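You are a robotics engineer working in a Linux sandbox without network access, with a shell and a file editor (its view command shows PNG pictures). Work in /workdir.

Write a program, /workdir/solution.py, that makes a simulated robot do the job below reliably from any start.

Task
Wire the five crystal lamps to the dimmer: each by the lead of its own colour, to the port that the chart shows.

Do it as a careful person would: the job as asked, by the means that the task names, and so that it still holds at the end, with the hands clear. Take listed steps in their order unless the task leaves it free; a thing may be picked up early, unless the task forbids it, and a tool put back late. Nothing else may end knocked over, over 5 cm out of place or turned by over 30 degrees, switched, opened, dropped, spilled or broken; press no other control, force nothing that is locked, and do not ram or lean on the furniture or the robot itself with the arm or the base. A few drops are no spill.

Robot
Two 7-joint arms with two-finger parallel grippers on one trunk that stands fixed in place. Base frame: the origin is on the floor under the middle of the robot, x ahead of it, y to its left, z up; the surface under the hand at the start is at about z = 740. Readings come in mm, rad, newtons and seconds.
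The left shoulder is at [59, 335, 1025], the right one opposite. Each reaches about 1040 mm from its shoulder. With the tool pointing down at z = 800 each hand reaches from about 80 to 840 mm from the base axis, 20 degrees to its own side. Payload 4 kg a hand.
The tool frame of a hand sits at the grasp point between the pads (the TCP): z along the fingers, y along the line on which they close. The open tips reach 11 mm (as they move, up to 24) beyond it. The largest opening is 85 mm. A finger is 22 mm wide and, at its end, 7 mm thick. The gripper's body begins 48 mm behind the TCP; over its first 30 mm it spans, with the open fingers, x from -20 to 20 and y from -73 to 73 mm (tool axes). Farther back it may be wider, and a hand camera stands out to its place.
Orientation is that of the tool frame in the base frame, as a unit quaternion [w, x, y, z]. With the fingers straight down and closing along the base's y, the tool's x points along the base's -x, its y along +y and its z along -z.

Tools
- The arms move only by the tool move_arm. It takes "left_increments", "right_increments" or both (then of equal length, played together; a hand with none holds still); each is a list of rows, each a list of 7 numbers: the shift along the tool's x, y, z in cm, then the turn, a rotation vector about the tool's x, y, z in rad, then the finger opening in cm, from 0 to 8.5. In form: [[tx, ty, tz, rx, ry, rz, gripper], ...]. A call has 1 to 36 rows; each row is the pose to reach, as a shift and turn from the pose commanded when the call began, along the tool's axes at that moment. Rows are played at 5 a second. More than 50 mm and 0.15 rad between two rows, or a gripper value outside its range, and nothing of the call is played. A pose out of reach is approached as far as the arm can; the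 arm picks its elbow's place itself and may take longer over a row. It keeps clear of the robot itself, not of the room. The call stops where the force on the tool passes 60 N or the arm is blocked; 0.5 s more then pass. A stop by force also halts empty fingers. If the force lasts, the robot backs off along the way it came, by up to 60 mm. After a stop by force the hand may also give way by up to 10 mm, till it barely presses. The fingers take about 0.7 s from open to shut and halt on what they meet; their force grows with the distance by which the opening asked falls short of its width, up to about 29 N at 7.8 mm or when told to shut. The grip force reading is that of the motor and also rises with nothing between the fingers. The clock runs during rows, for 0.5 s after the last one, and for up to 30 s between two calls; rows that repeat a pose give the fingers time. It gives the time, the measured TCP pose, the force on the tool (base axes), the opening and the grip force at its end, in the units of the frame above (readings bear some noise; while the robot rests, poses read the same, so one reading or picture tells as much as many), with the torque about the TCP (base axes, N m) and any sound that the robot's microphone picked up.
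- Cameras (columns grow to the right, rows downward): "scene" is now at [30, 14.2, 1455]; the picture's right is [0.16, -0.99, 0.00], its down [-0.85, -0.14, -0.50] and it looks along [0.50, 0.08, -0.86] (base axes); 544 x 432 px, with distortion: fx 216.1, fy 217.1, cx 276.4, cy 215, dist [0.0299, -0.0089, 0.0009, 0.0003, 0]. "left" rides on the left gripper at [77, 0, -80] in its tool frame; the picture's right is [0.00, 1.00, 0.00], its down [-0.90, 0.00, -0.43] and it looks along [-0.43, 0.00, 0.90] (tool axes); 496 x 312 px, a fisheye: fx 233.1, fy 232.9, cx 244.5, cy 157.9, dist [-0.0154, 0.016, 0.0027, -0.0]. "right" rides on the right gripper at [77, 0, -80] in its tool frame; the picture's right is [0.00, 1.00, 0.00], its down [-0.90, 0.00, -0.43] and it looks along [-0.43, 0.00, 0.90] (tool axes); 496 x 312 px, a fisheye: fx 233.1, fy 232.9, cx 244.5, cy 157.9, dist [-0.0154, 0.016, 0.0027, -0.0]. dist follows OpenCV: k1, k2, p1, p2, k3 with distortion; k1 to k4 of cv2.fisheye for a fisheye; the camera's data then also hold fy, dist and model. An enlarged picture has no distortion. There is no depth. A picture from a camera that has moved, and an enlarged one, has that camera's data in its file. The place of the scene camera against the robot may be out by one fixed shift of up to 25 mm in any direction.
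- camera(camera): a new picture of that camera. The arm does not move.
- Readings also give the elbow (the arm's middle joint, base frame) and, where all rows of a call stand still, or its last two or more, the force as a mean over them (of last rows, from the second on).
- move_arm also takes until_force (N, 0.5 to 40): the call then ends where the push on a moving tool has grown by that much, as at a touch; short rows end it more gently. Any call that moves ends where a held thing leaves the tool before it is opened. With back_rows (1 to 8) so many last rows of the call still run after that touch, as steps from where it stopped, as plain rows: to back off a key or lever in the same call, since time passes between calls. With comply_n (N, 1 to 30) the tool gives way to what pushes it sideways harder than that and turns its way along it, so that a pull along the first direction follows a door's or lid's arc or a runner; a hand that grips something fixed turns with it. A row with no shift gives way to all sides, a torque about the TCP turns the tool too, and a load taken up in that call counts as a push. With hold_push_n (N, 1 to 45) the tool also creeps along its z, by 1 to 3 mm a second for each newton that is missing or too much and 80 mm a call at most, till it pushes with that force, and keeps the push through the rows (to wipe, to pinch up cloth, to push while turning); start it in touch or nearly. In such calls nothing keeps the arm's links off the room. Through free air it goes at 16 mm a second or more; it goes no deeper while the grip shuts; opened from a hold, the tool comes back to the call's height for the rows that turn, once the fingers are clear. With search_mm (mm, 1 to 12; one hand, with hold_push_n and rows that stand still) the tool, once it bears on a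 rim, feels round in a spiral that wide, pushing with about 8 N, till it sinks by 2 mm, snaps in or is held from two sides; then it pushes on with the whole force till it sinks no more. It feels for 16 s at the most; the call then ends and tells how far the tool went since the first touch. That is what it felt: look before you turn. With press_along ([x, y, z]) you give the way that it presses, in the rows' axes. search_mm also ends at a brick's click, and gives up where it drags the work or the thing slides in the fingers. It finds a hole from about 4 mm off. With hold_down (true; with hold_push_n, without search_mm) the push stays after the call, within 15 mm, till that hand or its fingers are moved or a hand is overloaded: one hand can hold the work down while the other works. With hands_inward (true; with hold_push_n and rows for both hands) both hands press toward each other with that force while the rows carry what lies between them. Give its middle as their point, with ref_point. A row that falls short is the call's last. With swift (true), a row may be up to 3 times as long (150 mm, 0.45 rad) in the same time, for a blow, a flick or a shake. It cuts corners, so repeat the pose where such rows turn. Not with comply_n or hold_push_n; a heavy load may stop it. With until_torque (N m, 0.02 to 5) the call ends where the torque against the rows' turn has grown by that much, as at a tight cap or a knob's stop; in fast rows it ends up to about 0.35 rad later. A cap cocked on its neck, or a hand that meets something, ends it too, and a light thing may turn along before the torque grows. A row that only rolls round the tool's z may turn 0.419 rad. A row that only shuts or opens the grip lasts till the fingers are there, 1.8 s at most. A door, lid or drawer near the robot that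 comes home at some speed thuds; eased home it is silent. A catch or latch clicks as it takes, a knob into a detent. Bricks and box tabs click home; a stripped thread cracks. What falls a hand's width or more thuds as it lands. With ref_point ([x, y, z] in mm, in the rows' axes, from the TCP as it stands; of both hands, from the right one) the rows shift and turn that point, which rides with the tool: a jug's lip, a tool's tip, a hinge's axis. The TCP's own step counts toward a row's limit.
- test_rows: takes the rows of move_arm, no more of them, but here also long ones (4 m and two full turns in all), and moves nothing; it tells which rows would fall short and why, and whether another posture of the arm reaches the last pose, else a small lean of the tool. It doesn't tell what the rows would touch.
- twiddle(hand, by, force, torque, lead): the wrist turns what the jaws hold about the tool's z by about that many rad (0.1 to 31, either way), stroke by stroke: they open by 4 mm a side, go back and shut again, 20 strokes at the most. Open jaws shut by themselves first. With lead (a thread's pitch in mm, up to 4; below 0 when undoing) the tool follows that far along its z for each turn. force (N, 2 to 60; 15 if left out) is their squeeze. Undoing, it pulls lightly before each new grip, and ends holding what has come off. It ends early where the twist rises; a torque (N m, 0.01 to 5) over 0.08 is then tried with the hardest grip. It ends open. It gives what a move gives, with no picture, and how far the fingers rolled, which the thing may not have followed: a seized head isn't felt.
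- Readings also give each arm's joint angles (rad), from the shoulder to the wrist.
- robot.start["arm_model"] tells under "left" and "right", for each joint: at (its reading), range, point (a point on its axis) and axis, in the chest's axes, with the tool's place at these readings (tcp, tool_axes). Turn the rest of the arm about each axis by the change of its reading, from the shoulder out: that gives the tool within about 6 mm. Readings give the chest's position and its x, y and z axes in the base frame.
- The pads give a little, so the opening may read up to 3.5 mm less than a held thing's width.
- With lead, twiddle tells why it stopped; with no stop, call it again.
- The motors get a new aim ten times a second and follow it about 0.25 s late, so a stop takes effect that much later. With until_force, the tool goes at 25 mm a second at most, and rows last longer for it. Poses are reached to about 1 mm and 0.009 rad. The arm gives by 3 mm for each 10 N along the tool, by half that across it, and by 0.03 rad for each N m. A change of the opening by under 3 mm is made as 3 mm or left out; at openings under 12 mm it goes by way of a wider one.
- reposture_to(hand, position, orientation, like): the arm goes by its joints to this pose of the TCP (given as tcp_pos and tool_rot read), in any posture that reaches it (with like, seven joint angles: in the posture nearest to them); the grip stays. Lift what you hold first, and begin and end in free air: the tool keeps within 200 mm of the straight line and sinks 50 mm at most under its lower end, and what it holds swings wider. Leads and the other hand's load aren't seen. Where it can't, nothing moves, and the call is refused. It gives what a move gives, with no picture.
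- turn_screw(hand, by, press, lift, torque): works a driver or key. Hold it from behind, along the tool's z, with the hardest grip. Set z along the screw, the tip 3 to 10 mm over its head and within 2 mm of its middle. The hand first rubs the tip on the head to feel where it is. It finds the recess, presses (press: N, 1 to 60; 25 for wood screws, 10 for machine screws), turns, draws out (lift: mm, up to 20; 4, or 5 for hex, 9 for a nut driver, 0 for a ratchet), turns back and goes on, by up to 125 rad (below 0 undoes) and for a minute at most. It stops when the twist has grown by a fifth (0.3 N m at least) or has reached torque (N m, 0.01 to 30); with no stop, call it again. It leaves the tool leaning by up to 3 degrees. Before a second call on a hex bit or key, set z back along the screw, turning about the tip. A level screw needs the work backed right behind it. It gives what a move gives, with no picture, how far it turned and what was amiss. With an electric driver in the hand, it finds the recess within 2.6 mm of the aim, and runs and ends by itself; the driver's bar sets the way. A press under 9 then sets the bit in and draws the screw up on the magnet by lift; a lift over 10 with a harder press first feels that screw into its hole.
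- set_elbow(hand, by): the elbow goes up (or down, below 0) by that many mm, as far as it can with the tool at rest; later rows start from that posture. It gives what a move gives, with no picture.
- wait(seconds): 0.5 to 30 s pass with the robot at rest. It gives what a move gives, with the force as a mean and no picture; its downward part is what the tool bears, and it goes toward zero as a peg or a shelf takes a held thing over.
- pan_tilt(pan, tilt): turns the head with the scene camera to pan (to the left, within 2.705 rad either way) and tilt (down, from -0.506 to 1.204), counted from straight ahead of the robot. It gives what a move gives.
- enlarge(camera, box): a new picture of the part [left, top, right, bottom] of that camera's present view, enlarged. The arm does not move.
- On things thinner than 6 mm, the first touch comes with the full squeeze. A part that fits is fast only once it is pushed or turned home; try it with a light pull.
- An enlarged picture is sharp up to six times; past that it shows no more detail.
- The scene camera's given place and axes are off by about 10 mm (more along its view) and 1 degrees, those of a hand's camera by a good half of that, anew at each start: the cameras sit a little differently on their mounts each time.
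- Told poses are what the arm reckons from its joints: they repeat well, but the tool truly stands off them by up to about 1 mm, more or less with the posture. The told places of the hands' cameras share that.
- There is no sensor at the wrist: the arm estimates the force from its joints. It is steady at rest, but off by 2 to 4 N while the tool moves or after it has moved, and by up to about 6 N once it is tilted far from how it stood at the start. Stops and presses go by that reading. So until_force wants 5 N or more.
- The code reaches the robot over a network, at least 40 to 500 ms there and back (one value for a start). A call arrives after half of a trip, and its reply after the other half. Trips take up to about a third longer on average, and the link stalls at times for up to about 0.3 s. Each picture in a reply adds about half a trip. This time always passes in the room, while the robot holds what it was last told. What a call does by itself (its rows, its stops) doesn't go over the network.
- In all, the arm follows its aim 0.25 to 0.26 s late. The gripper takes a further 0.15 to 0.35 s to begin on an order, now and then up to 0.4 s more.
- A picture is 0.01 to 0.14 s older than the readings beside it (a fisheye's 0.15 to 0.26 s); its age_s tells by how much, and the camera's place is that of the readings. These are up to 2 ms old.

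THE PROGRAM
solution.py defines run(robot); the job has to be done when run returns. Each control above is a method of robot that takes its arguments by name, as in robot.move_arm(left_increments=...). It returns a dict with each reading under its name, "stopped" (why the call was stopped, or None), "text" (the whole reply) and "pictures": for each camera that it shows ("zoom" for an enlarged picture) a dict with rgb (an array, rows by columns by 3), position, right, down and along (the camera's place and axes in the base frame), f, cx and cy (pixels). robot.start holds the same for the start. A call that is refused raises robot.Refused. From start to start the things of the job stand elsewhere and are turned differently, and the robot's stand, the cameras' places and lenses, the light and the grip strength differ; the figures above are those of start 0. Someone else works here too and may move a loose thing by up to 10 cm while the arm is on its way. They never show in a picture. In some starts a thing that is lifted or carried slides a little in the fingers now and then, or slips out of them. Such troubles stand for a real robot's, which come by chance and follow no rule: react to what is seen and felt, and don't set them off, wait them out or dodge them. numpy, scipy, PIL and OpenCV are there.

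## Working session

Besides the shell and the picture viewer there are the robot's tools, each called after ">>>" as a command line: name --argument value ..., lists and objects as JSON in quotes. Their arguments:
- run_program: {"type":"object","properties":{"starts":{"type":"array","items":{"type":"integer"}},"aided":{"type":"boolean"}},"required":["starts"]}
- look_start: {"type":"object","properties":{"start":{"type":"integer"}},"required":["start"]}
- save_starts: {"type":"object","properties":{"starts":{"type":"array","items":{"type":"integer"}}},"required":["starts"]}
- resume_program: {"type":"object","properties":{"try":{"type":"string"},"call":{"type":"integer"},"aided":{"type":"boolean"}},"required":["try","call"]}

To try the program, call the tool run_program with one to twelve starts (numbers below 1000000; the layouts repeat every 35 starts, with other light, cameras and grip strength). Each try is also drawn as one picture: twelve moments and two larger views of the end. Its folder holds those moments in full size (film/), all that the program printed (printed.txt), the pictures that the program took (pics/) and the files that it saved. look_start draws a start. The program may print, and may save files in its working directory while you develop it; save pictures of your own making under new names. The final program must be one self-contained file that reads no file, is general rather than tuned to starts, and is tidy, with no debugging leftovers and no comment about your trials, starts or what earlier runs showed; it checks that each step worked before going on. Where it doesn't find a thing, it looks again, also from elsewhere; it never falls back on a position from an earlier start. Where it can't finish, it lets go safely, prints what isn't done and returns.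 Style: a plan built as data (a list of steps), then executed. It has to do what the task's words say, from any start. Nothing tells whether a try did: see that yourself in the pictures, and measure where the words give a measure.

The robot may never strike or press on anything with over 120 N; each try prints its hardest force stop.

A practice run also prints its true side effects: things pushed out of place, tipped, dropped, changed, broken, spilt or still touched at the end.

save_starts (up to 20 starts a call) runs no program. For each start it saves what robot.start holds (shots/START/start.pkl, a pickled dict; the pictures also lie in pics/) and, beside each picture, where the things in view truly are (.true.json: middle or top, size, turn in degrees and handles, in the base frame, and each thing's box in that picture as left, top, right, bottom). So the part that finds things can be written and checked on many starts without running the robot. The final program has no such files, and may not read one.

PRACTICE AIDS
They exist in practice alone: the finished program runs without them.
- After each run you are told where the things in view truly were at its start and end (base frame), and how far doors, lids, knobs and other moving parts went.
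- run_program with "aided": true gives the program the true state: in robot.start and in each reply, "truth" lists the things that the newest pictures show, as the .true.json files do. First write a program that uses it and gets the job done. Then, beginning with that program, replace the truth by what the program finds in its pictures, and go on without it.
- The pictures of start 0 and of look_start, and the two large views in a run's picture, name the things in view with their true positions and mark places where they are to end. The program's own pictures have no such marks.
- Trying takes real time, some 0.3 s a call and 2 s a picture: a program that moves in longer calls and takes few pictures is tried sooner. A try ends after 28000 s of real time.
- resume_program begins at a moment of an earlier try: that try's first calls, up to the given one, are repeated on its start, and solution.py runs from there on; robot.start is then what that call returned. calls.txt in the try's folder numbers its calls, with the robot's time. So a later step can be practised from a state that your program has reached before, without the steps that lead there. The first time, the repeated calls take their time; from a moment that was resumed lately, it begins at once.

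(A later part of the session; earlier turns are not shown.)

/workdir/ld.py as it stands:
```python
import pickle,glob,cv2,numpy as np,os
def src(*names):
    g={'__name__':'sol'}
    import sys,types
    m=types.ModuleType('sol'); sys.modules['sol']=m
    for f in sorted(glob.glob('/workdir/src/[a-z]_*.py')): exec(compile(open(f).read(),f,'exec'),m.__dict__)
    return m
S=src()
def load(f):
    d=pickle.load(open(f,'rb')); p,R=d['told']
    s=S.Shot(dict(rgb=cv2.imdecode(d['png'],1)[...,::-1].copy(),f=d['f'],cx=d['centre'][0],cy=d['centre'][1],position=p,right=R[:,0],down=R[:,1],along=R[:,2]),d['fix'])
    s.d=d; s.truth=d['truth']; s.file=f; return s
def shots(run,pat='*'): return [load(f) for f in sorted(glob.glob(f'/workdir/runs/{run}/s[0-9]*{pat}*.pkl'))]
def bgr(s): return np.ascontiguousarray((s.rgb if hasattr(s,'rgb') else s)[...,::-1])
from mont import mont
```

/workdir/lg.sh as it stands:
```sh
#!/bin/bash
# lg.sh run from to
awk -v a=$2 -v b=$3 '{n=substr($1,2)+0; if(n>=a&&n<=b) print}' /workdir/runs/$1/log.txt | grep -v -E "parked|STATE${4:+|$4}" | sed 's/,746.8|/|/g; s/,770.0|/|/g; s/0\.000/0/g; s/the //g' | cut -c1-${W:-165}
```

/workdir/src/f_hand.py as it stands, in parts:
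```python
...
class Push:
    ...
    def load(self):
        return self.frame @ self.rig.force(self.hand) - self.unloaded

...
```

>>> run_program --starts '[0,1,2,3,4,6,7,8]' --aided true

```text
start 0: the program ran to its end; ended at 795 s after 432 calls; force stops 0; side effects: none; picture: runs/033_start0/film.png
truly, at the start (base frame, mm): orange lead middle [346.0, 239.0, 743.0]; orange plug middle [484.0, 248.0, 747.0], turned -111.0 degrees; orange plug middle [459.0, 140.0, 747.0], turned -109.0 degrees; white lead middle [374.0, -249.0, 743.0]; white plug middle [519.0, -234.0, 747.0], turned -108.0 degrees; white plug middle [483.0, -345.0, 747.0], turned -108.0 degrees; purple lead middle [319.0, -78.0, 742.0]; purple plug middle [429.0, 16.0, 747.0], turned -74.0 degrees; purple plug middle [462.0, -87.0, 747.0], turned -74.0 degrees; blue lead middle [398.0, 357.0, 744.0]; blue plug middle [539.0, 410.0, 747.0], turned -91.0 degrees; blue plug middle [522.0, 296.0, 747.0], turned -90.0 degrees; green lead middle [408.0, -81.0, 743.0]; green plug middle [530.0, -2.0, 747.0], turned -81.0 degrees; green plug middle [548.0, -117.0, 747.0], turned -81.0 degrees; selenite lamp middle [659.0, 248.0, 840.0], turned -85.0 degrees
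truly, at the end (base frame, mm): orange lead middle [503.0, 241.0, 752.0]; orange plug middle [623.0, 385.0, 770.0], turned -103.0 degrees; orange plug middle [598.0, 73.0, 770.0], turned -96.0 degrees; white lead middle [462.0, 117.0, 751.0]; white plug middle [578.0, 242.0, 770.0], turned -85.0 degrees; white plug middle [591.0, 1.0, 769.0], turned -96.0 degrees; purple lead middle [489.0, -7.0, 752.0]; purple plug middle [601.0, 108.0, 769.0], turned -95.0 degrees; purple plug middle [623.0, -128.0, 770.0], turned -101.0 degrees; blue lead middle [470.0, -99.0, 753.0]; blue plug middle [595.0, 37.0, 770.0], turned -96.0 degrees; blue plug middle [575.0, -252.0, 770.0], turned -94.0 degrees; green lead middle [503.0, -199.0, 752.0]; green plug middle [588.0, -35.0, 769.0], turned -95.0 degrees; green plug middle [626.0, -366.0, 770.0], turned -96.0 degrees; thumb nut middle [382.0, -585.0, 756.0], turned -90.0 degrees
All five lamps are wired.
793.1 432

start 1: the program ran to its end; ended at 880 s after 434 calls; force stops 0; side effects: none; picture: runs/033_start1/film.png
truly, at the start (base frame, mm): orange lead middle [454.0, 234.0, 743.0]; orange plug middle [596.0, 264.0, 747.0], turned -102.0 degrees; orange plug middle [573.0, 151.0, 747.0], turned -102.0 degrees; white lead middle [515.0, -126.0, 743.0]; white plug middle [659.0, -142.0, 747.0], turned -120.0 degrees; white plug middle [602.0, -242.0, 747.0], turned -120.0 degrees; purple lead middle [457.0, -86.0, 743.0]; purple plug middle [542.0, 34.0, 747.0], turned -62.0 degrees; purple plug middle [602.0, -72.0, 747.0], turned -61.0 degrees; blue lead middle [535.0, 441.0, 743.0]; blue plug middle [680.0, 444.0, 747.0], turned -112.0 degrees; blue plug middle [636.0, 336.0, 747.0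], turned -112.0 degrees; green lead middle [485.0, 36.0, 743.0]; green plug middle [626.0, 92.0, 747.0], turned -89.0 degrees; green plug middle [609.0, -27.0, 747.0], turned -89.0 degrees; selenite lamp middle [755.0, 190.0, 840.0], turned -94.0 degrees
truly, at the end (base frame, mm): orange lead middle [649.0, 233.0, 753.0]; orange plug middle [814.0, 356.0, 770.0], turned -84.0 degrees; orange plug middle [704.0, 70.0, 770.0], turned -100.0 degrees; white lead middle [620.0, 42.0, 768.0]; white plug middle [674.0, 194.0, 770.0], turned -90.0 degrees; white plug middle [694.0, -2.0, 770.0], turned 82.0 degrees; purple lead middle [651.0, -19.0, 769.0]; purple plug middle [743.0, -144.0, 770.0], turned -97.0 degrees; purple plug middle [710.0, 104.0, 769.0], turned -98.0 degrees; blue lead middle [581.0, -103.0, 755.0]; blue plug middle [699.0, 34.0, 770.0], turned -100.0 degrees; blue plug middle [684.0, -260.0, 770.0], turned -88.0 degrees; green lead middle [638.0, -141.0, 764.0]; green plug middle [687.0, -38.0, 769.0], turned -98.0 degrees; green plug middle [691.0, -357.0, 770.0], turned -113.0 degrees; thumb nut middle [482.0, -585.0, 756.0], turned -90.0 degrees
Looking again: the purple lead was not gripped cleanly
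All five lamps are wired.
876.2 434

start 2: the program ran to its end; ended at 1366 s after 587 calls; force stops 0; side effects: none; picture: runs/033_start2/film.png
truly, at the start (base frame, mm): orange lead middle [448.0, 101.0, 745.0]; orange plug middle [560.0, 195.0, 747.0], turned -75.0 degrees; orange plug middle [593.0, 83.0, 747.0], turned -75.0 degrees; white lead middle [365.0, -216.0, 742.0]; white plug middle [452.0, -100.0, 747.0], turned -60.0 degrees; white plug middle [509.0, -200.0, 747.0], turned -60.0 degrees; purple lead middle [379.0, 17.0, 744.0]; purple plug middle [506.0, 90.0, 747.0], turned -81.0 degrees; purple plug middle [517.0, -24.0, 747.0], turned -83.0 degrees; blue lead middle [477.0, 424.0, 743.0]; blue plug middle [588.0, 518.0, 747.0], turned -73.0 degrees; blue plug middle [621.0, 407.0, 747.0], turned -73.0 degrees; green lead middle [440.0, 125.0, 743.0]; green plug middle [583.0, 152.0, 747.0], turned -103.0 degrees; green plug middle [557.0, 39.0, 747.0], turned -103.0 degrees; agate lamp middle [724.0, -210.0, 822.0], turned -90.0 degrees
truly, at the end (base frame, mm): orange lead middle [570.0, 277.0, 751.0]; orange plug middle [698.0, 435.0, 770.0], turned -93.0 degrees; orange plug middle [649.0, 118.0, 770.0], turned -78.0 degrees; white lead middle [539.0, 136.0, 753.0]; white plug middle [666.0, 256.0, 770.0], turned -74.0 degrees; white plug middle [664.0, 47.0, 769.0], turned -78.0 degrees; purple lead middle [537.0, 14.0, 752.0]; purple plug middle [641.0, 152.0, 769.0], turned -77.0 degrees; purple plug middle [674.0, -102.0, 770.0], turned -93.0 degrees; blue lead middle [537.0, -71.0, 756.0]; blue plug middle [657.0, 82.0, 770.0], turned -77.0 degrees; blue plug middle [646.0, -210.0, 770.0], turned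 -90.0 degrees; green lead middle [564.0, -136.0, 748.0]; green plug middle [637.0, -314.0, 770.0], turned -104.0 degrees; green plug middle [549.0, 20.0, 748.0], turned -61.0 degrees; thumb nut middle [432.0, -535.0, 756.0], turned -90.0 degrees
Looking again: the green lead was not gripped cleanly
Looking again: the fingers did not get down to the table
Looking again: the green plug could not be made out
Could not connect the green lead: the green lead is not fully plugged in
Looking again: the green lead was not gripped cleanly
Looking again: the green plug could not be made out
Looking again: the green plug can't be got at
Looking again: the green plug could not be made out
Looking again: the green plug can't be got at
Looking again: the green plug could not be made out
Looking again: the green plug can't be got at
Could not connect the green lead: the green lead is not fully plugged in
Looking again: the green plug could not be made out
Looking again: the green plug can't be got at
Looking again: the green plug could not be made out
Looking again: the green plug can't be got at
Looking again: the green plug could not be made out
Looking again: the green plug can't be got at
Looking again: the green plug could not be made out
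Looking again: the green plug can't be got at
Looking again: the green plug could not be made out
Could not connect the green lead: the green lead is not fully plugged in
Not done: the green lead in port 5
1363.8 587

start 3: the program ran to its end; ended at 1356 s after 613 calls; force stops 0; side effects: none; picture: runs/033_start3/film.png
truly, at the start (base frame, mm): orange lead middle [347.0, 81.0, 743.0]; orange plug middle [477.0, 153.0, 747.0], turned -81.0 degrees; orange plug middle [482.0, 41.0, 747.0], turned -86.0 degrees; white lead middle [306.0, -366.0, 743.0]; white plug middle [451.0, -352.0, 747.0], turned -108.0 degrees; white plug middle [414.0, -463.0, 747.0], turned -108.0 degrees; purple lead middle [390.0, -74.0, 743.0]; purple plug middle [534.0, -87.0, 747.0], turned -118.0 degrees; purple plug middle [479.0, -189.0, 747.0], turned -118.0 degrees; blue lead middle [265.0, 173.0, 741.0]; blue plug middle [409.0, 181.0, 747.0], turned -110.0 degrees; blue plug middle [369.0, 72.0, 747.0], turned -111.0 degrees; green lead middle [307.0, -23.0, 744.0]; green plug middle [434.0, -14.0, 747.0], turned -112.0 degrees; green plug middle [430.0, -119.0, 747.0], turned -116.0 degrees; agate lamp middle [605.0, -360.0, 822.0], turned -92.0 degrees
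truly, at the end (base frame, mm): orange lead middle [497.0, 127.0, 751.0]; orange plug middle [581.0, 299.0, 770.0], turned -111.0 degrees; orange plug middle [588.0, -45.0, 770.0], turned -71.0 degrees; white lead middle [514.0, -62.0, 767.0]; white plug middle [548.0, 135.0, 770.0], turned -83.0 degrees; white plug middle [612.0, -113.0, 770.0], turned -70.0 degrees; purple lead middle [461.0, -121.0, 755.0]; purple plug middle [576.0, -11.0, 770.0], turned -70.0 degrees; purple plug middle [575.0, -260.0, 770.0], turned -88.0 degrees; blue lead middle [480.0, -188.0, 757.0]; blue plug middle [523.0, -357.0, 769.0], turned -92.0 degrees; blue plug middle [600.0, -79.0, 769.0], turned 110.0 degrees; green lead middle [517.0, -252.0, 767.0]; green plug middle [624.0, -147.0, 769.0], turned -71.0 degrees; green plug middle [552.0, -452.0, 770.0], turned -129.0 degrees; end ball middle [364.0, 500.0, 758.0], turned -90.0 degrees
Looking again: the right hand was stopped: stopped in row 6 (right hand): the force on the tool changed by as much as was asked; the commanded pose now lies on the row's line, as far along as the tool got
Could not connect the white lead: the white lead is not fully plugged in
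All five lamps are wired.
1352.4 613

start 4: the program ran to its end; ended at 3758 s after 1704 calls; force stops 0; side effects: none; picture: runs/033_start4/film.png
truly, at the start (base frame, mm): orange lead middle [398.0, 188.0, 744.0]; orange plug middle [542.0, 195.0, 747.0], turned -111.0 degrees; orange plug middle [502.0, 85.0, 747.0], turned -111.0 degrees; white lead middle [395.0, -306.0, 743.0]; white plug middle [540.0, -311.0, 747.0], turned -116.0 degrees; white plug middle [489.0, -416.0, 747.0], turned -116.0 degrees; purple lead middle [374.0, -126.0, 743.0]; purple plug middle [472.0, -20.0, 747.0], turned -69.0 degrees; purple plug middle [520.0, -126.0, 747.0], turned -66.0 degrees; blue lead middle [443.0, 275.0, 743.0]; blue plug middle [510.0, 405.0, 747.0], turned -51.0 degrees; blue plug middle [583.0, 314.0, 747.0], turned -51.0 degrees; green lead middle [367.0, -19.0, 743.0]; green plug middle [503.0, 30.0, 747.0], turned -93.0 degrees; green plug middle [496.0, -86.0, 747.0], turned -94.0 degrees; amethyst lamp middle [684.0, -201.0, 827.0], turned -93.0 degrees
truly, at the end (base frame, mm): orange lead middle [544.0, 110.0, 752.0]; orange plug middle [638.0, 294.0, 770.0], turned -59.0 degrees; orange plug middle [663.0, -25.0, 770.0], turned -79.0 degrees; white lead middle [424.0, 219.0, 746.0]; white plug middle [605.0, 185.0, 770.0], turned -87.0 degrees; white plug middle [461.0, 183.0, 747.0], turned -80.0 degrees; purple lead middle [514.0, -127.0, 751.0]; purple plug middle [655.0, 9.0, 769.0], turned -78.0 degrees; purple plug middle [603.0, -200.0, 769.0], turned -90.0 degrees; blue lead middle [513.0, -163.0, 751.0]; blue plug middle [671.0, -60.0, 770.0], turned -81.0 degrees; blue plug middle [588.0, -304.0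, 769.0], turned -95.0 degrees; green lead middle [511.0, -308.0, 753.0]; green plug middle [516.0, -324.0, 747.0], turned 48.0 degrees; green plug middle [610.0, -418.0, 770.0], turned -93.0 degrees; end ball middle [414.0, 550.0, 758.0], turned -90.0 degrees
Looking again: the green lead in port 5 did not go home
Looking again: the green lead was not gripped cleanly
Looking again: the green lead in port 5 did not go home
Looking again: the green lead in port 5 did not go home
Looking again: the green lead in port 5 did not go home
Looking again: the green lead in port 5 did not go home
Could not connect the green lead: the green lead is not fully plugged in
Looking again: the orange lead in port 2 did not go home
Looking again: the fingers did not get down to the table
Looking again: the white lead in port 4 did not go home
Looking again: the white lead in port 4 did not go home
Looking again: the white lead in port 4 did not go home
Looking again: the white lead in port 4 did not go home
Could not connect the white lead: the white lead is not fully plugged in
Looking again: the green lead in port 5 did not go home
Looking again: the green lead in port 5 did not go home
Could not connect the green lead: the green lead is not fully plugged in
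Looking again: the white lead in port 4 did not go home
Looking again: the white lead in port 4 did not go home
Looking again: the white lead in port 4 did not go home
Looking again: the white lead in port 4 did not go home
Looking again: the white lead in port 4 did not go home
Looking again: the white lead in port 4 did not go home
Looking again: the white lead in port 4 did not go home
Looking again: the white lead in port 4 did not go home
Looking again: the white lead in port 4 did not go home
Could not connect the white lead: the white lead is not fully plugged in
Looking again: the fingers did not get down to the table
Could not connect the green lead: the green lead is not fully plugged in
Looking again: the white lead in port 4 did not go home
Looking again: the white lead in port 4 did not go home
Looking again: the white lead in port 4 did not go home
Looking again: the white lead in port 4 did not go home
Looking again: the white lead in port 4 did not go home
Looking again: the white lead in port 4 did not go home
Looking again: the white lead in port 4 did not go home
Looking again: the white lead in port 4 did not go home
Looking again: the white lead in port 4 did not go home
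Could not connect the white lead: the white lead is not fully plugged in
Not done: the white lead in port 4; the green lead in port 5
3757.0 1704

start 6: the program ran to its end; ended at 1086 s after 506 calls; force stops 0; side effects: none; picture: runs/033_start6/film.png
truly, at the start (base frame, mm): orange lead middle [391.0, 216.0, 744.0]; orange plug middle [529.0, 182.0, 747.0], turned -131.0 degrees; orange plug middle [459.0, 82.0, 747.0], turned -128.0 degrees; white lead middle [318.0, -305.0, 742.0]; white plug middle [426.0, -207.0, 747.0], turned -72.0 degrees; white plug middle [462.0, -317.0, 747.0], turned -72.0 degrees; purple lead middle [423.0, -176.0, 743.0]; purple plug middle [564.0, -141.0, 747.0], turned -99.0 degrees; purple plug middle [545.0, -255.0, 747.0], turned -99.0 degrees; blue lead middle [418.0, 278.0, 743.0]; blue plug middle [544.0, 350.0, 747.0], turned -84.0 degrees; blue plug middle [558.0, 234.0, 747.0], turned -84.0 degrees; green lead middle [420.0, 50.0, 743.0]; green plug middle [557.0, 98.0, 747.0], turned -94.0 degrees; green plug middle [549.0, -17.0, 747.0], turned -94.0 degrees; amethyst lamp middle [673.0, -193.0, 827.0], turned -86.0 degrees
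truly, at the end (base frame, mm): orange lead middle [524.0, 145.0, 752.0]; orange plug middle [605.0, 313.0, 770.0], turned -74.0 degrees; orange plug middle [668.0, 15.0, 769.0], turned -89.0 degrees; white lead middle [521.0, 30.0, 751.0]; white plug middle [620.0, 145.0, 770.0], turned -82.0 degrees; white plug middle [673.0, -57.0, 770.0], turned -88.0 degrees; purple lead middle [511.0, -65.0, 751.0]; purple plug middle [668.0, 50.0, 770.0], turned -86.0 degrees; purple plug middle [592.0, -197.0, 769.0], turned -87.0 degrees; blue lead middle [557.0, -177.0, 757.0]; blue plug middle [671.0, -21.0, 770.0], turned -87.0 degrees; blue plug middle [670.0, -311.0, 770.0], turned -85.0 degrees; green lead middle [525.0, -234.0, 753.0]; green plug middle [674.0, -94.0, 770.0], turned -86.0 degrees; green plug middle [585.0, -416.0, 769.0], turned -104.0 degrees; end ball middle [414.0, 550.0, 758.0], turned -90.0 degrees
Looking again: the blue lead in port 3 did not go home
Looking again: the blue lead in port 3 did not go home
Looking again: the blue lead in port 3 did not go home
Looking again: the blue lead in port 3 did not go home
All five lamps are wired.
1080.4 506

start 7: the program ran to its end; ended at 2078 s after 802 calls; force stops 0; side effects: none; picture: runs/033_start7/film.png
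truly, at the start (base frame, mm): orange lead middle [436.0, -7.0, 742.0]; orange plug middle [562.0, 74.0, 747.0], turned -81.0 degrees; orange plug middle [571.0, -38.0, 747.0], turned -79.0 degrees; white lead middle [464.0, -258.0, 743.0]; white plug middle [595.0, -195.0, 747.0], turned -87.0 degrees; white plug middle [599.0, -311.0, 747.0], turned -88.0 degrees; purple lead middle [482.0, -208.0, 743.0]; purple plug middle [603.0, -127.0, 747.0], turned -80.0 degrees; purple plug middle [624.0, -242.0, 747.0], turned -80.0 degrees; blue lead middle [558.0, 267.0, 743.0]; blue plug middle [633.0, 391.0, 747.0], turned -55.0 degrees; blue plug middle [700.0, 297.0, 747.0], turned -55.0 degrees; green lead middle [479.0, -7.0, 744.0]; green plug middle [619.0, 27.0, 747.0], turned -99.0 degrees; green plug middle [602.0, -85.0, 747.0], turned -100.0 degrees; agate lamp middle [791.0, -316.0, 822.0], turned -101.0 degrees
truly, at the end (base frame, mm): orange lead middle [567.0, 172.0, 749.0]; orange plug middle [617.0, 392.0, 747.0], turned -50.0 degrees; orange plug middle [693.0, 11.0, 769.0], turned -92.0 degrees; white lead middle [570.0, 60.0, 751.0]; white plug middle [693.0, 189.0, 770.0], turned -85.0 degrees; white plug middle [691.0, -61.0, 769.0], turned -92.0 degrees; purple lead middle [587.0, -55.0, 753.0]; purple plug middle [694.0, 46.0, 769.0], turned -91.0 degrees; purple plug middle [711.0, -203.0, 770.0], turned -91.0 degrees; blue lead middle [585.0, -164.0, 754.0]; blue plug middle [693.0, -26.0, 770.0], turned -91.0 degrees; blue plug middle [715.0, -300.0, 770.0], turned -101.0 degrees; green lead middle [582.0, -253.0, 752.0]; green plug middle [691.0, -98.0, 770.0], turned -91.0 degrees; green plug middle [688.0, -427.0, 770.0], turned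 -109.0 degrees; end ball middle [514.0, 550.0, 758.0], turned -90.0 degrees
Looking again: the left hand was stopped: stopped in row 3 (left hand): the force on the tool changed by as much as was asked; the commanded pose now lies on the row's line, as far along as the tool got
Looking again: the left hand was stopped: stopped in row 3 (left hand): the force on the tool changed by as much as was asked; the commanded pose now lies on the row's line, as far along as the tool got
Looking again: the left hand was stopped: stopped in row 3 (left hand): the force on the tool changed by as much as was asked; the commanded pose now lies on the row's line, as far along as the tool got
Could not connect the orange lead: the orange lead is not fully plugged in
Could not connect the orange lead: the orange lead is not fully plugged in
Could not connect the orange lead: the orange lead is not fully plugged in
Not done: the orange lead in its lamp
2076.2 802

start 8: the program ran to its end; ended at 1847 s after 923 calls; force stops 0; side effects: none; picture: runs/033_start8/film.png
truly, at the start (base frame, mm): orange lead middle [336.0, 153.0, 742.0]; orange plug middle [476.0, 181.0, 747.0], turned -102.0 degrees; orange plug middle [456.0, 71.0, 747.0], turned -106.0 degrees; white lead middle [336.0, -333.0, 743.0]; white plug middle [425.0, -219.0, 747.0], turned -61.0 degrees; white plug middle [481.0, -321.0, 747.0], turned -61.0 degrees; purple lead middle [432.0, -129.0, 743.0]; purple plug middle [550.0, -43.0, 747.0], turned -77.0 degrees; purple plug middle [575.0, -156.0, 747.0], turned -77.0 degrees; blue lead middle [373.0, 322.0, 743.0]; blue plug middle [512.0, 364.0, 747.0], turned -97.0 degrees; blue plug middle [498.0, 249.0, 747.0], turned -97.0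 degrees; green lead middle [421.0, 124.0, 743.0]; green plug middle [563.0, 163.0, 747.0], turned -95.0 degrees; green plug middle [542.0, 50.0, 747.0], turned -96.0 degrees; selenite lamp middle [691.0, 188.0, 840.0], turned -68.0 degrees
truly, at the end (base frame, mm): orange lead middle [530.0, 184.0, 753.0]; orange plug middle [595.0, 349.0, 769.0], turned -80.0 degrees; orange plug middle [679.0, 31.0, 770.0], turned -122.0 degrees; white lead middle [518.0, 38.0, 751.0]; white plug middle [612.0, 157.0, 770.0], turned -67.0 degrees; white plug middle [641.0, -31.0, 770.0], turned -121.0 degrees; purple lead middle [549.0, -27.0, 752.0]; purple plug middle [696.0, 62.0, 769.0], turned -121.0 degrees; purple plug middle [608.0, -200.0, 770.0], turned -93.0 degrees; blue lead middle [528.0, -127.0, 754.0]; blue plug middle [659.0, 0.0, 770.0], turned -120.0 degrees; blue plug middle [592.0, -311.0, 770.0], turned -92.0 degrees; green lead middle [553.0, -78.0, 764.0]; green plug middle [622.0, -62.0, 770.0], turned -119.0 degrees; green plug middle [607.0, -201.0, 747.0], turned 34.0 degrees; end ball middle [414.0, 550.0, 758.0], turned -90.0 degrees
Looking again: the white lead in its lamp did not go home
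Looking again: the green plug could not be made out
Looking again: the green lead in its lamp did not go home
Looking again: the green cord does not lie free there
Looking again: the green cord does not lie free there
Looking again: the green cord does not lie free there
Looking again: the green plug could not be made out
Could not connect the green lead: the green lead is not fully plugged in
Looking again: the orange lead in port 2 did not go home
Looking again: the orange lead in port 2 did not go home
Looking again: the orange lead in port 2 did not go home
Looking again: the orange lead in port 2 did not go home
Looking again: the orange lead in port 2 did not go home
Looking again: the orange lead in port 2 did not go home
Looking again: the orange lead in port 2 did not go home
Looking again: the orange lead in port 2 did not go home
Could not connect the orange lead: the orange lead is not fully plugged in
Looking again: the blue plug does not sit cleanly in the fingers
Looking again: the green plug can't be got at
Looking again: the green plug could not be made out
Looking again: the green plug can't be got at
Looking again: the green plug can't be got at
Looking again: the green plug can't be got at
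Looking again: the green plug could not be made out
Looking again: the green plug can't be got at
Looking again: the green plug could not be made out
Looking again: the green plug is not where it was seen
Could not connect the green lead: the green lead is not fully plugged in
Looking again: the orange lead was not gripped cleanly
Looking again: the left hand was stopped: stopped in row 2 (left hand): the force on the tool changed by as much as was asked; the commanded pose now lies on the row's line, as far along as the tool got
Looking again: the fingers did not get down to the table
Looking again: the green cord does not lie free there
Looking again: the green cord does not lie free there
Looking again: the green plug can't be got at
Looking again: the green cord does not lie free there
Looking again: the green plug could not be made out
Looking again: the green plug can't be got at
Looking again: the green cord does not lie free there
Looking again: the green plug could not be made out
Could not connect the green lead: the green lead is not fully plugged in
Not done: the green lead in its lamp
1846.9 923
```

```bash
cd /workdir && python3 sm.py 033_start6 | cut -c1-200; python3 sm.py 033_start4 | head -24 | cut -c1-200
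```

```text
== 033_start6 16 moves; peaks 8 14 13 13 9 15 5 15 15 13 16 17 14 16
c58 s30 or (459,82|-37) opt[3.5,14,70] l0.1 =>2 8N
c81 s37 or (541,183|3) l0.1 =>L 14N
c110 s44 wh (426,-206|18) l0.1 =>L 13N
c138 s51 wh (449,-257|-89) r0.1 =>4 13N
c168 s58 pu (544,-254|-22) r0.1 =>L 9N
c195 s65 pu (567,-139|-20) l0.1 =>1 15N
c224 s72 gr (547,-17|-3) r0.1 =>L 5N
c249 s79 gr (530,7|68) r0.1,y-0.2 p9.2 =>5 15N
c278 s86 bl (557,234|6) l0.1 spot(557,182|0)
c293 s91 bl (555,182|-2) r0.1 =>L 15N
c322 s98 bl (500,104|93) opt[121.5,14,70] l0.1,light spot(557,74|0)
c337 s103 bl (546,72|43) l0.1 p10.9 =>3 13N FAIL spot(552,-24|-22) !blue lead in port 3 did not go home
c369 s110 bl (549,-23|13) r0.1 p4.6 =>3 16N FAIL spot(528,-95|11) !blue lead in port 3 did not go home
c402 s117 bl (526,-95|12) r0.1 =>3 17N FAIL spot(527,-239|0) !blue lead in port 3 did not go home
c434 s124 bl (529,-239|-1) l0.17,y-0.2 p2.3 =>3 14N FAIL spot(482,-106|-68) !blue lead in port 3 did not go home
c467 s131 bl (490,-99|-1) r0.1 p2.3 =>3 16N
c506 t1080 !END []
== 033_start4 62 moves; peaks 14 18 13 14 14 14 12 4 15 13 13 12 14 10 16 11 14 12 11 11 14 15 16 14 14 14 12 15 14 13 14 13 15 15 14 14 20 16
c58 s30 gr (497,-85|-4) r0.1 =>L 14N
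c83 s37 gr (463,-13|81) l0.1 p5.7 =>5 18N FAIL spot(511,-81|11) !lay_down left hand was stopped: stopped in row 1 (left hand) !lay_down left hand was stopped: stopped in row 2 (left hand) !green lead 
c116 s44 gr !MOVED dimmer (609.0,-21.1,770.0|-10.7) (595.3,-5.7,770.0|-19 !DRAW green (569,-75|-7) 67 <l0,cord,y0> (525,-71|6) (457,-94|9) cord 0.000 l0.1,cord w7.7 !green lead was not gripped cleanly
c127 s48 gr (542,-98|33) l0.1 p6.9 =>5 13N FAIL spot(487,-91|0) !green lead in port 5 did not go home
c163 s55 gr (488,-93|26) r0.1 p2.3 =>5 14N FAIL spot(445,-108|0) !green lead in port 5 did not go home
c199 s62 gr (445,-108|30) r0.1 p3.4 =>5 14N FAIL spot(403,-125|0) !lay_down right hand was stopped: stopped in row 1 (right han !lay_down right hand was stopped: stopped in row 1 (right han !green lea
c233 s69 gr !MOVED dimmer (609.9,-17.4,770.0|-14.1) (589.6,-15.4,770.0|-1 !DRAW green (567,-81|-7) 77 <l0,cord,y0> (503,-87|43) (432,-104|9) cord 0.000 l0.1,cord w2.0 !lay_down left hand was stopped: 
c248 s73 gr !short left [3.3 -1.8 2.2] [-0.40 1.4 -0.40] 38.9] left joint !DRAW green (563,-79|-7) 76 <l0,cord,y0> (501,-87|51) (428,-102|17) cord 0.000 l0.1,cord w2.0 !lay_down left hand was stopped:
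c264 s77 gr !short left [-4.5 -2.9 3.8] [0.20 -0.10 0.40] 38.9] left join (532,-55|19) l0.1 =>5 14N FAIL spot(538,-169|17) !green lead in port 5 did not go home !STEP connect green lead green lead is 
c301 s84 pu (521,-127|25) r0.1 =>L 12N
c329 s91 pu (483,-37|18) l0.1 =>1 4N
c353 s98 or (502,85|-21) l0.1 =>2 15N FAIL spot(541,116|0) !orange lead in port 2 did not go home
c389 s105 or (545,195|-11) l0.1 =>L 13N
c418 s112 or (545,113|-2) r0.1 =>2 13N
c448 s119 bl (582,314|39) l0.1 spot(551,186|0)
c463 s124 bl !short right [1.4 -1.3 3.2] [1.2 0.90 -0.50] .0] right joints (551,185|0) r0.1 =>L 12N
c492 s131 bl (487,109|79) l0.1 p4.6 =>3 14N
c521 s138 wh (541,-311|-25) opt[69.8,14,70] !fingers did not get down to table
c530 s142 wh (541,-311|-26) opt[104.5,64,70] r0.1,light spot(518,-112|-22)
c545 s147 wh (536,-106|5) l0.1 =>L 10N
c574 s154 wh (461,-236|-81) opt[28,14,70] r0.1,light spot(518,-76|0)
c589 s159 wh (520,-78|-13) l0.1 p3.4 =>4 16N FAIL spot(560,113|0) !white lead in port 4 did not go home
c626 s166 wh (563,111|8) r0.1 =>4 11N FAIL spot(517,125|0) !white lead in port 4 did not go home
```

```bash
cd /workdir && ./lg.sh 033_start6 337 434 "loose|options|sight|spot|TROUBLE" | cut -d' ' -f1,4- | cut -c1-150
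```

```text
c344 examine blue <l0.1,firm,y0.0> head (547.4,72.3|52.5) fine (546.1,72.5|43.6) 0.90 [T [-1.1 -0.98 3.2] 2.4 79]
c347   shut <l0.1,firm,y0.0> 13.2 [1.7 -0.30 2.4] [0.41 0.17 1.2]
c348   hold 13.2 0.009 [T [-0.44 -0.43 3.2] 2.4 79]
c348   pitch 10.9
c351   hole 3 [0.34 -3.2 0] [0.044 4.2] [T [[lamp dimmer [687.0 -21.0 774.0] 4.0]]]
c353   hold 13.2 0 [T [-0.57 -0.41 -0.30] -1.2 94]
c353   lined [] [0.90 -1.0 2.0]
c354    to [-13.0 0 0.30] [-12.8 -0.37 0.20] [-0.79 0.16 0.70] 
c355    to [-8.0 0 0.30] [-7.7 -0.13 0.20] [-0.010 2.6 -0.30] 
c356    to [-6.5 0 0.30] [-7.3 -0.77 0.10] [-2.1 3.5 0.40] 
c357    to [-5.0 0 0.30] [-7.3 -0.77 0.10] [-2.6 2.9 0.30] 
c358    to [-0.79 0 0.60] [-4.9 -0.038 -1.3] [-6.7 2.8 -2.5] 
c359    to [0.51 1.4 -2.7] [-4.9 0.06 -1.5] [-9.0 2.8 1.4] 
c360    to [1.8 2.8 -3.1] [-4.7 0.15 -1.4] [-10.3 2.1 1.8] 
c361    to [3.1 3.8 -3.3] [-4.5 0.13 -1.4] [-12.1 1.7 3.2] 
c362    to [4.4 4.6 -2.4] [-4.0 0.10 -1.4] [-12.9 0.84 2.2] 
c363    to [16.4 4.6 -4.4] [8.2 0.007 -1.6] [-11.4 0.33 6.6] 
c364    to [14.2 4.6 -2.4] [8.2 0.11 -1.7] [-7.3 -1.5 2.8] 
c364   RESULT blue lead in port 3 left False depth 8.2 aim 14.2
c376 examine blue <r0.1,firm,y0.0> head (552.2,-22.4|15.0) fine (549.2,-23.9|13.6) 0.92 [T [0.75 -0.30 1.2] 0.40 85]
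c379   shut <r0.1,firm,y0.0> 13.2 [2.1 -1.7 1.0] [0.61 -0.50 1.0]
c380   hold 13.2 0 [T [0.75 0.20 1.2] 0.40 85]
c380   pitch 4.6
c383   hole 3 [3.3 -0.22 0] [4.2 4.5] [T [[lamp dimmer [698.0 -21.0 774.0] 4.0]]]
c385   hold 13.2 0 [T [0.48 0.30 0.17] 0.49 90]
c385   lined [[0.34 -0.028 0]] [0.80 -0.90 1.2]
c386    to [-13.0 0 0.30] [-13.0 -0.33 -0.07] [-0.53 0.94 -0.70] 
c387    to [-8.0 0 0.30] [-7.7 0.76 -0.87] [-0.15 -0.59 0.60] 
c388    to [-6.5 0 0.30] [-7.2 0.72 -0.47] [-1.6 -0.68 0.20] 
c389    to [-5.0 0 0.30] [-6.4 0.45 -0.57] [-3.3 -0.75 0.80] 
c390    to [-3.5 0 0.30] [-6.0 0.52 -0.57] [-5.9 -1.0 1.0] 
c391    to [0.49 0 0.60] [-3.5 0.027 0.029] [-10.0 -3.6 1.8] 
c392    to [1.8 -1.8 0.16] [-3.5 -0.18 0.029] [-12.5 -1.7 2.3] 
c393    to [3.1 -2.7 0.37] [-3.5 -0.28 0.13] [-13.5 -0.64 2.3] 
c394    to [4.4 -3.0 0.58] [-3.2 -0.30 0.13] [-14.9 -0.93 3.0] 
c395    to [5.7 -3.5 1.3] [-2.7 -0.24 0.13] [-15.6 -0.97 2.3] 
c396    to [17.7 -3.5 -0.72] [12.0 -1.3 0.13] [-12.0 0.35 3.9] 
c397    to [18.0 -3.5 1.3] [12.1 -1.3 0.23] [-12.3 0.77 0.70] 
c397   RESULT blue lead in port 3 right False depth 12.1 aim 18.0
c409 examine blue <r0.1,firm,y0.0> head (530.6,-93.7|15.0) fine (526.9,-95.1|12.0) 0.93 [T [2.0 -0.35 0.20] 0.011 90]
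c412   shut <r0.1,firm,y0.0> 13.5 [-0.80 -2.3 1.1] [0.28 -0.53 0.92]
c413   hold 13.5 0 [T [2.0 0.19 0.20] 0.011 90]
c413   pitch 0.57
c416   hole 3 [4.7 -0.86 0] [4.5 4.2] [T [[lamp dimmer [712.0 -21.0 774.0] 4.0]]]
c418   hold 13.5 0 [T [1.3 -0.05 -0.30] -0.17 90]
c418   lined [[0.70 -0.18 0]] [-0.40 -2.5 3.7]
c419    to [-13.0 0 0.30] [-12.8 -0.37 0.50] [0.50 1.4 -2.0] 
c420    to [-8.0 0 0.30] [-7.5 -0.36 0.80] [-3.3 -2.4 0.40] 
c421    to [-6.5 0 0.30] [-7.0 -0.09 0.70] [-5.2 -2.1 1.1] 
c422    to [-5.0 0 0.30] [-6.7 0.19 0.80] [-7.1 -2.6 1.5] 
c423    to [-3.5 0 0.30] [-6.2 0.15 0.40] [-8.4 -3.1 1.3] 
c424    to [0.29 0 0.60] [-4.3 0.017 -0.10] [-12.3 -4.7 1.9] 
c425    to [1.6 -2.4 0.23] [-4.2 -0.19 0] [-12.9 -2.7 1.6] 
c426    to [2.9 -3.7 -0.050] [-4.1 -0.30 0] [-13.3 -0.24 1.1] 
c427    to [4.2 -3.8 -0.68] [-3.8 -0.42 0] [-15.5 -0.88 3.0] 
c428    to [16.2 -3.8 -2.7] [8.9 -0.046 -0.40] [-16.9 -0.08 5.6] 
c429    to [14.9 -3.8 -0.68] [8.9 -0.15 -0.40] [-12.8 1.4 1.8] 
c429   RESULT blue lead in port 3 right False depth 8.9 aim 14.9
```

```bash
cd /workdir && ./lg.sh 033_start4 83 200 "loose|options|sight|spot|TROUBLE|examine|shut" | cut -d' ' -f1,4- | cut -c1-150
```

```text
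c94   hold 13.3 0.001 [T [-0.80 -0.27 1.2] 0.55 84]
c94   pitch 5.7
c97   hole 5 [-1.1 0.24 0] [-11.0 -10.7] [T [[lamp dimmer [659.0 -31.0 774.0] -11.0]]]
c99   hold 13.3 0 [T [0.32 -0.52 0.20] -0.31 90]
c99   lined [[0.74 0.15 0]] [1.3 0.40 0]
c100    to [-13.0 0 0.30] [-12.9 0.64 0.10] [-1.7 -0.73 -0.60] 
c101    to [-8.0 0 0.30] [-8.7 0.42 0.20] [-0.92 0.54 0.60] 
c102    to [-6.5 0 0.30] [-8.0 0.45 0.10] [-2.6 0.13 1.0] 
c103    to [-5.0 0 0.30] [-7.3 0.29 -0.10] [-4.3 1.3 1.7] 
c104    to [-0.77 0 0.60] [-4.9 -0.58 0.30] [-8.4 2.6 1.3] 
c105    to [0.53 1.3 -0.19] [-4.9 -0.48 0.30] [-9.8 2.0 2.2] 
c106    to [1.8 2.3 -0.050] [-4.9 -0.39 0.30] [-10.4 1.00 2.0] 
c107    to [3.1 2.8 -0.050] [-4.5 -0.31 0.40] [-13.8 1.5 3.0] 
c108    to [4.4 3.5 0.65] [-4.0 -0.22 0.50] [-15.2 1.6 4.1] 
c109    to [16.4 3.5 -1.4] [5.4 -2.0 0.30] [-18.4 -0.94 6.5] 
c110    to [11.4 3.5 0.65] [5.7 -2.0 0.20] [-8.3 -3.9 0.70] 
c110   RESULT green lead in port 5 left False depth 5.7 aim 11.4
c113   lay_down left hand was stopped: stopped in row 1 (left hand): force on tool changed by as much as was asked; commanded pose now lies on row's l
c114   lay_down left hand was stopped: stopped in row 2 (left hand): force on tool changed by as much as was asked; commanded pose now lies on row's l
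c121 MOVED dimmer (609.0,-21.1|-10.7) (595.3,-5.7|-19.3)
c121 DRAW green (569.3,-75.7|-7.5) 67.0 <l0.1,cord,y0.0> (525.1,-71.7|6.9) (457.9,-94.7|9.7)
c123   cord (524.5,-66.6|1.0) 0
c138   hold 13.3 0.003 [T [-1.2 -0.56 2.2] 0.63 83]
c138   pitch 6.9
c141   hole 5 [-0.45 -0.47 0] [-19.3 -18.9] [T [[lamp dimmer [646.0 -24.0 774.0] -19.0]]]
c143   hold 13.3 0 [T [-1.1 -0.33 0.031] -0.06 90]
c143   lined [[1.2 -0.003 0]] [1.0 0 0.70]
c144    to [-13.0 0 0.30] [-12.9 -0.57 0.07] [0.15 0.48 -1.5] 
c145    to [-8.0 0 0.30] [-7.7 0.36 -0.63] [-1.5 0.56 0.70] 
c146    to [-6.5 0 0.30] [-7.1 -0.17 -0.13] [-3.7 0.63 0] 
c147    to [-5.0 0 0.30] [-6.5 -0.39 -0.031] [-6.3 0.39 1.1] 
c148    to [-3.5 0 0.30] [-6.0 -0.51 -0.13] [-7.8 0.82 2.2] 
c149    to [0.54 0 0.60] [-2.9 -0.83 0.47] [-9.4 0.99 3.2] 
c150    to [1.8 0.50 1.1] [-1.8 -1.1 0.47] [-10.8 0.95 2.2] 
c151    to [3.1 0.97 1.3] [-1.9 -1.0 0.57] [-12.0 0.34 2.0] 
c152    to [4.4 1.1 1.3] [-0.32 -1.5 0.47] [-11.4 -0.73 1.2] 
c153    to [5.7 0.77 0.72] [0.92 -1.7 0.37] [-12.3 -0.61 2.8] 
c154    to [7.0 0.47 1.3] [2.4 -2.5 0.37] [-11.4 -0.95 1.4] 
c155    to [8.3 -0.010 0.86] [4.0 -2.7 0.27] [-11.9 -0.07 2.8] 
c156    to [9.6 -0.047 1.4] [4.3 -2.8 0.37] [-12.3 -1.2 1.2] 
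c157    to [10.9 -0.67 0.86] [6.0 -3.5 0.47] [-12.6 0.43 2.8] 
c158    to [12.2 -0.46 1.4] [6.4 -3.7 0.57] [-12.4 0.08 1.6] 
c158   RESULT green lead in port 5 left False depth 6.4 aim 12.2
c174   hold 13.3 0 [T [-1.2 0.45 0.20] 0.83 89]
c174   pitch 2.3
c177   hole 5 [5.9 -3.1 0] [-18.9 -16.9] [T [[lamp dimmer [650.0 -26.0 774.0] -16.0]]]
c179   hold 13.3 0 [T [-1.5 0.22 -0.61] -2.1 94]
c179   lined [[-0.038 -0.046 0]] [0.30 0.70 -0.10]
c180    to [-13.0 0 0.30] [-14.2 0.66 1.0] [0.37 -0.20 -0.50] 
c181    to [-8.0 0 0.30] [-9.2 0.21 1.2] [0.74 -1.8 0.90] 
c182    to [-6.5 0 0.30] [-8.9 0.39 1.2] [-2.1 -1.3 0.80] 
c183    to [-2.4 0 0.60] [-4.4 -1.5 -0.59] [-5.4 -2.9 -2.7] 
c184    to [-1.1 -1.4 -2.7] [-4.5 -1.5 -0.69] [-7.2 -3.1 1.9] 
c185    to [0.20 -3.0 -2.8] [-4.4 -1.7 -0.69] [-8.8 -1.5 2.0] 
c186    to [1.5 -3.8 -2.8] [-3.9 -2.1 -0.99] [-9.7 -0.43 2.2] 
c187    to [2.8 -4.0 -2.6] [-3.2 -2.3 -1.1] [-10.6 -0.82 2.5] 
c188    to [4.1 -4.4 -2.3] [-3.1 -2.3 -0.99] [-11.1 -0.43 1.3] 
c189    to [5.4 -4.6 -2.8] [-1.7 -2.6 -1.3] [-11.0 -0.30 2.8] 
c190    to [6.7 -4.8 -2.2] [1.0 -3.4 -1.2] [-10.2 -1.6 1.0] 
c191    to [8.0 -5.6 -2.9] [1.0 -3.4 -1.2] [-11.4 -1.8 2.5] 
c192    to [9.3 -6.5 -2.6] [1.6 -3.6 -1.1] [-10.9 0.23 0.40] 
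c193    to [10.6 -6.3 -3.7] [2.7 -3.9 -0.79] [-13.7 -1.3 4.0] 
c194    to [11.9 -7.0 -2.3] [4.5 -4.5 -0.69] [-11.1 -0.14 0.40] 
c194   RESULT green lead in port 5 right False depth 4.5 aim 11.9
```

```bash
cd /workdir && grep -n "hold_down\|hold_push" -r src_old1 src_old2 *.py | cut -c1-200; grep -n -A42 "def steady" src_old2/*.py | cut -d- -f3- | cut -c1-170 | head -90
```

```text
e4.py:28:    r=robot.move_arm(left_increments=[[0]*7]*5,hold_push_n=20,search_mm=5,press_along=list(map(float,R.T@a))); show(r,h,'search'); b.last=r;b.cmd[h]=b.pose(h)
x_head.py:54:    r = rig.robot.move_arm(**{x.h + "_increments": [[0] * 7] * rows}, hold_push_n=force, press_along=(rig.aim[x.h][1].T @ d).tolist(), **opt)
```

```bash
cd /workdir && cat sv.py; python3 - <<'E'
import json,glob
f=sorted(glob.glob('shots/0/pics/*scene.true.json'))[0]
for t in json.load(open(f)) if isinstance(json.load(open(f)),list) else json.load(open(f))['things']:
    if any(k in t['name'] for k in ('lamp','dimmer','knob','chart')): print(t)
E
ls runs/033_start6 | grep -E "s0(0[5-9]|1[0-2]|2[0-9])" | tr '\n' ' '
```

```text
import sys
from ld import *
# sv.py run cols scale n1 n2 ...
run=sys.argv[1]; ims=[]
for n in sys.argv[4:]:
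    r=run
    if ':' in n: r,n=n.split(':')
    f=glob.glob(f'/workdir/runs/{r}/s{int(n):03d}_*.pkl')[0]
    im=bgr(load(f)).copy(); cv2.putText(im,r[-7:]+' '+os.path.basename(f)[:-4],(2,12),0,0.45,(0,255,255),1); ims.append(im)
mont(ims,'/workdir/v/a.png',int(sys.argv[2]),float(sys.argv[3]))
{'name': 'selenite lamp', 'centre': [659.0, 248.0, 840.0], 'size': [78.0, 130.0, 201.0], 'yaw': -85.0, 'tilt': 0, 'foot_top_z': [740.0, 941.0], 'box': [234, 132, 258, 182]}
s005_calibrate_left.pkl s006_calibrate_left.pkl s007_calibrate_left.pkl s008_calibrate_left.pkl s009_calibrate_left.pkl s010_calibrate_left.pkl s011_calibrate_left.pkl s012_calibrate_left.pkl s020_calibrate_right.pkl s021_calibrate_right.pkl s022_calibrate_right.pkl s023_measure_socket_left.pkl s024_measure_socket_right.pkl s025_tiles_scene.pkl s026_tiles_scene.pkl s027_tiles_scene.pkl s028_tiles_scene.pkl s029_tiles_scene.pkl 
```

```bash
cd /workdir && python3 sv.py 033_start6 2 0.9 7 10 25 26
```

```text
(no output)
```

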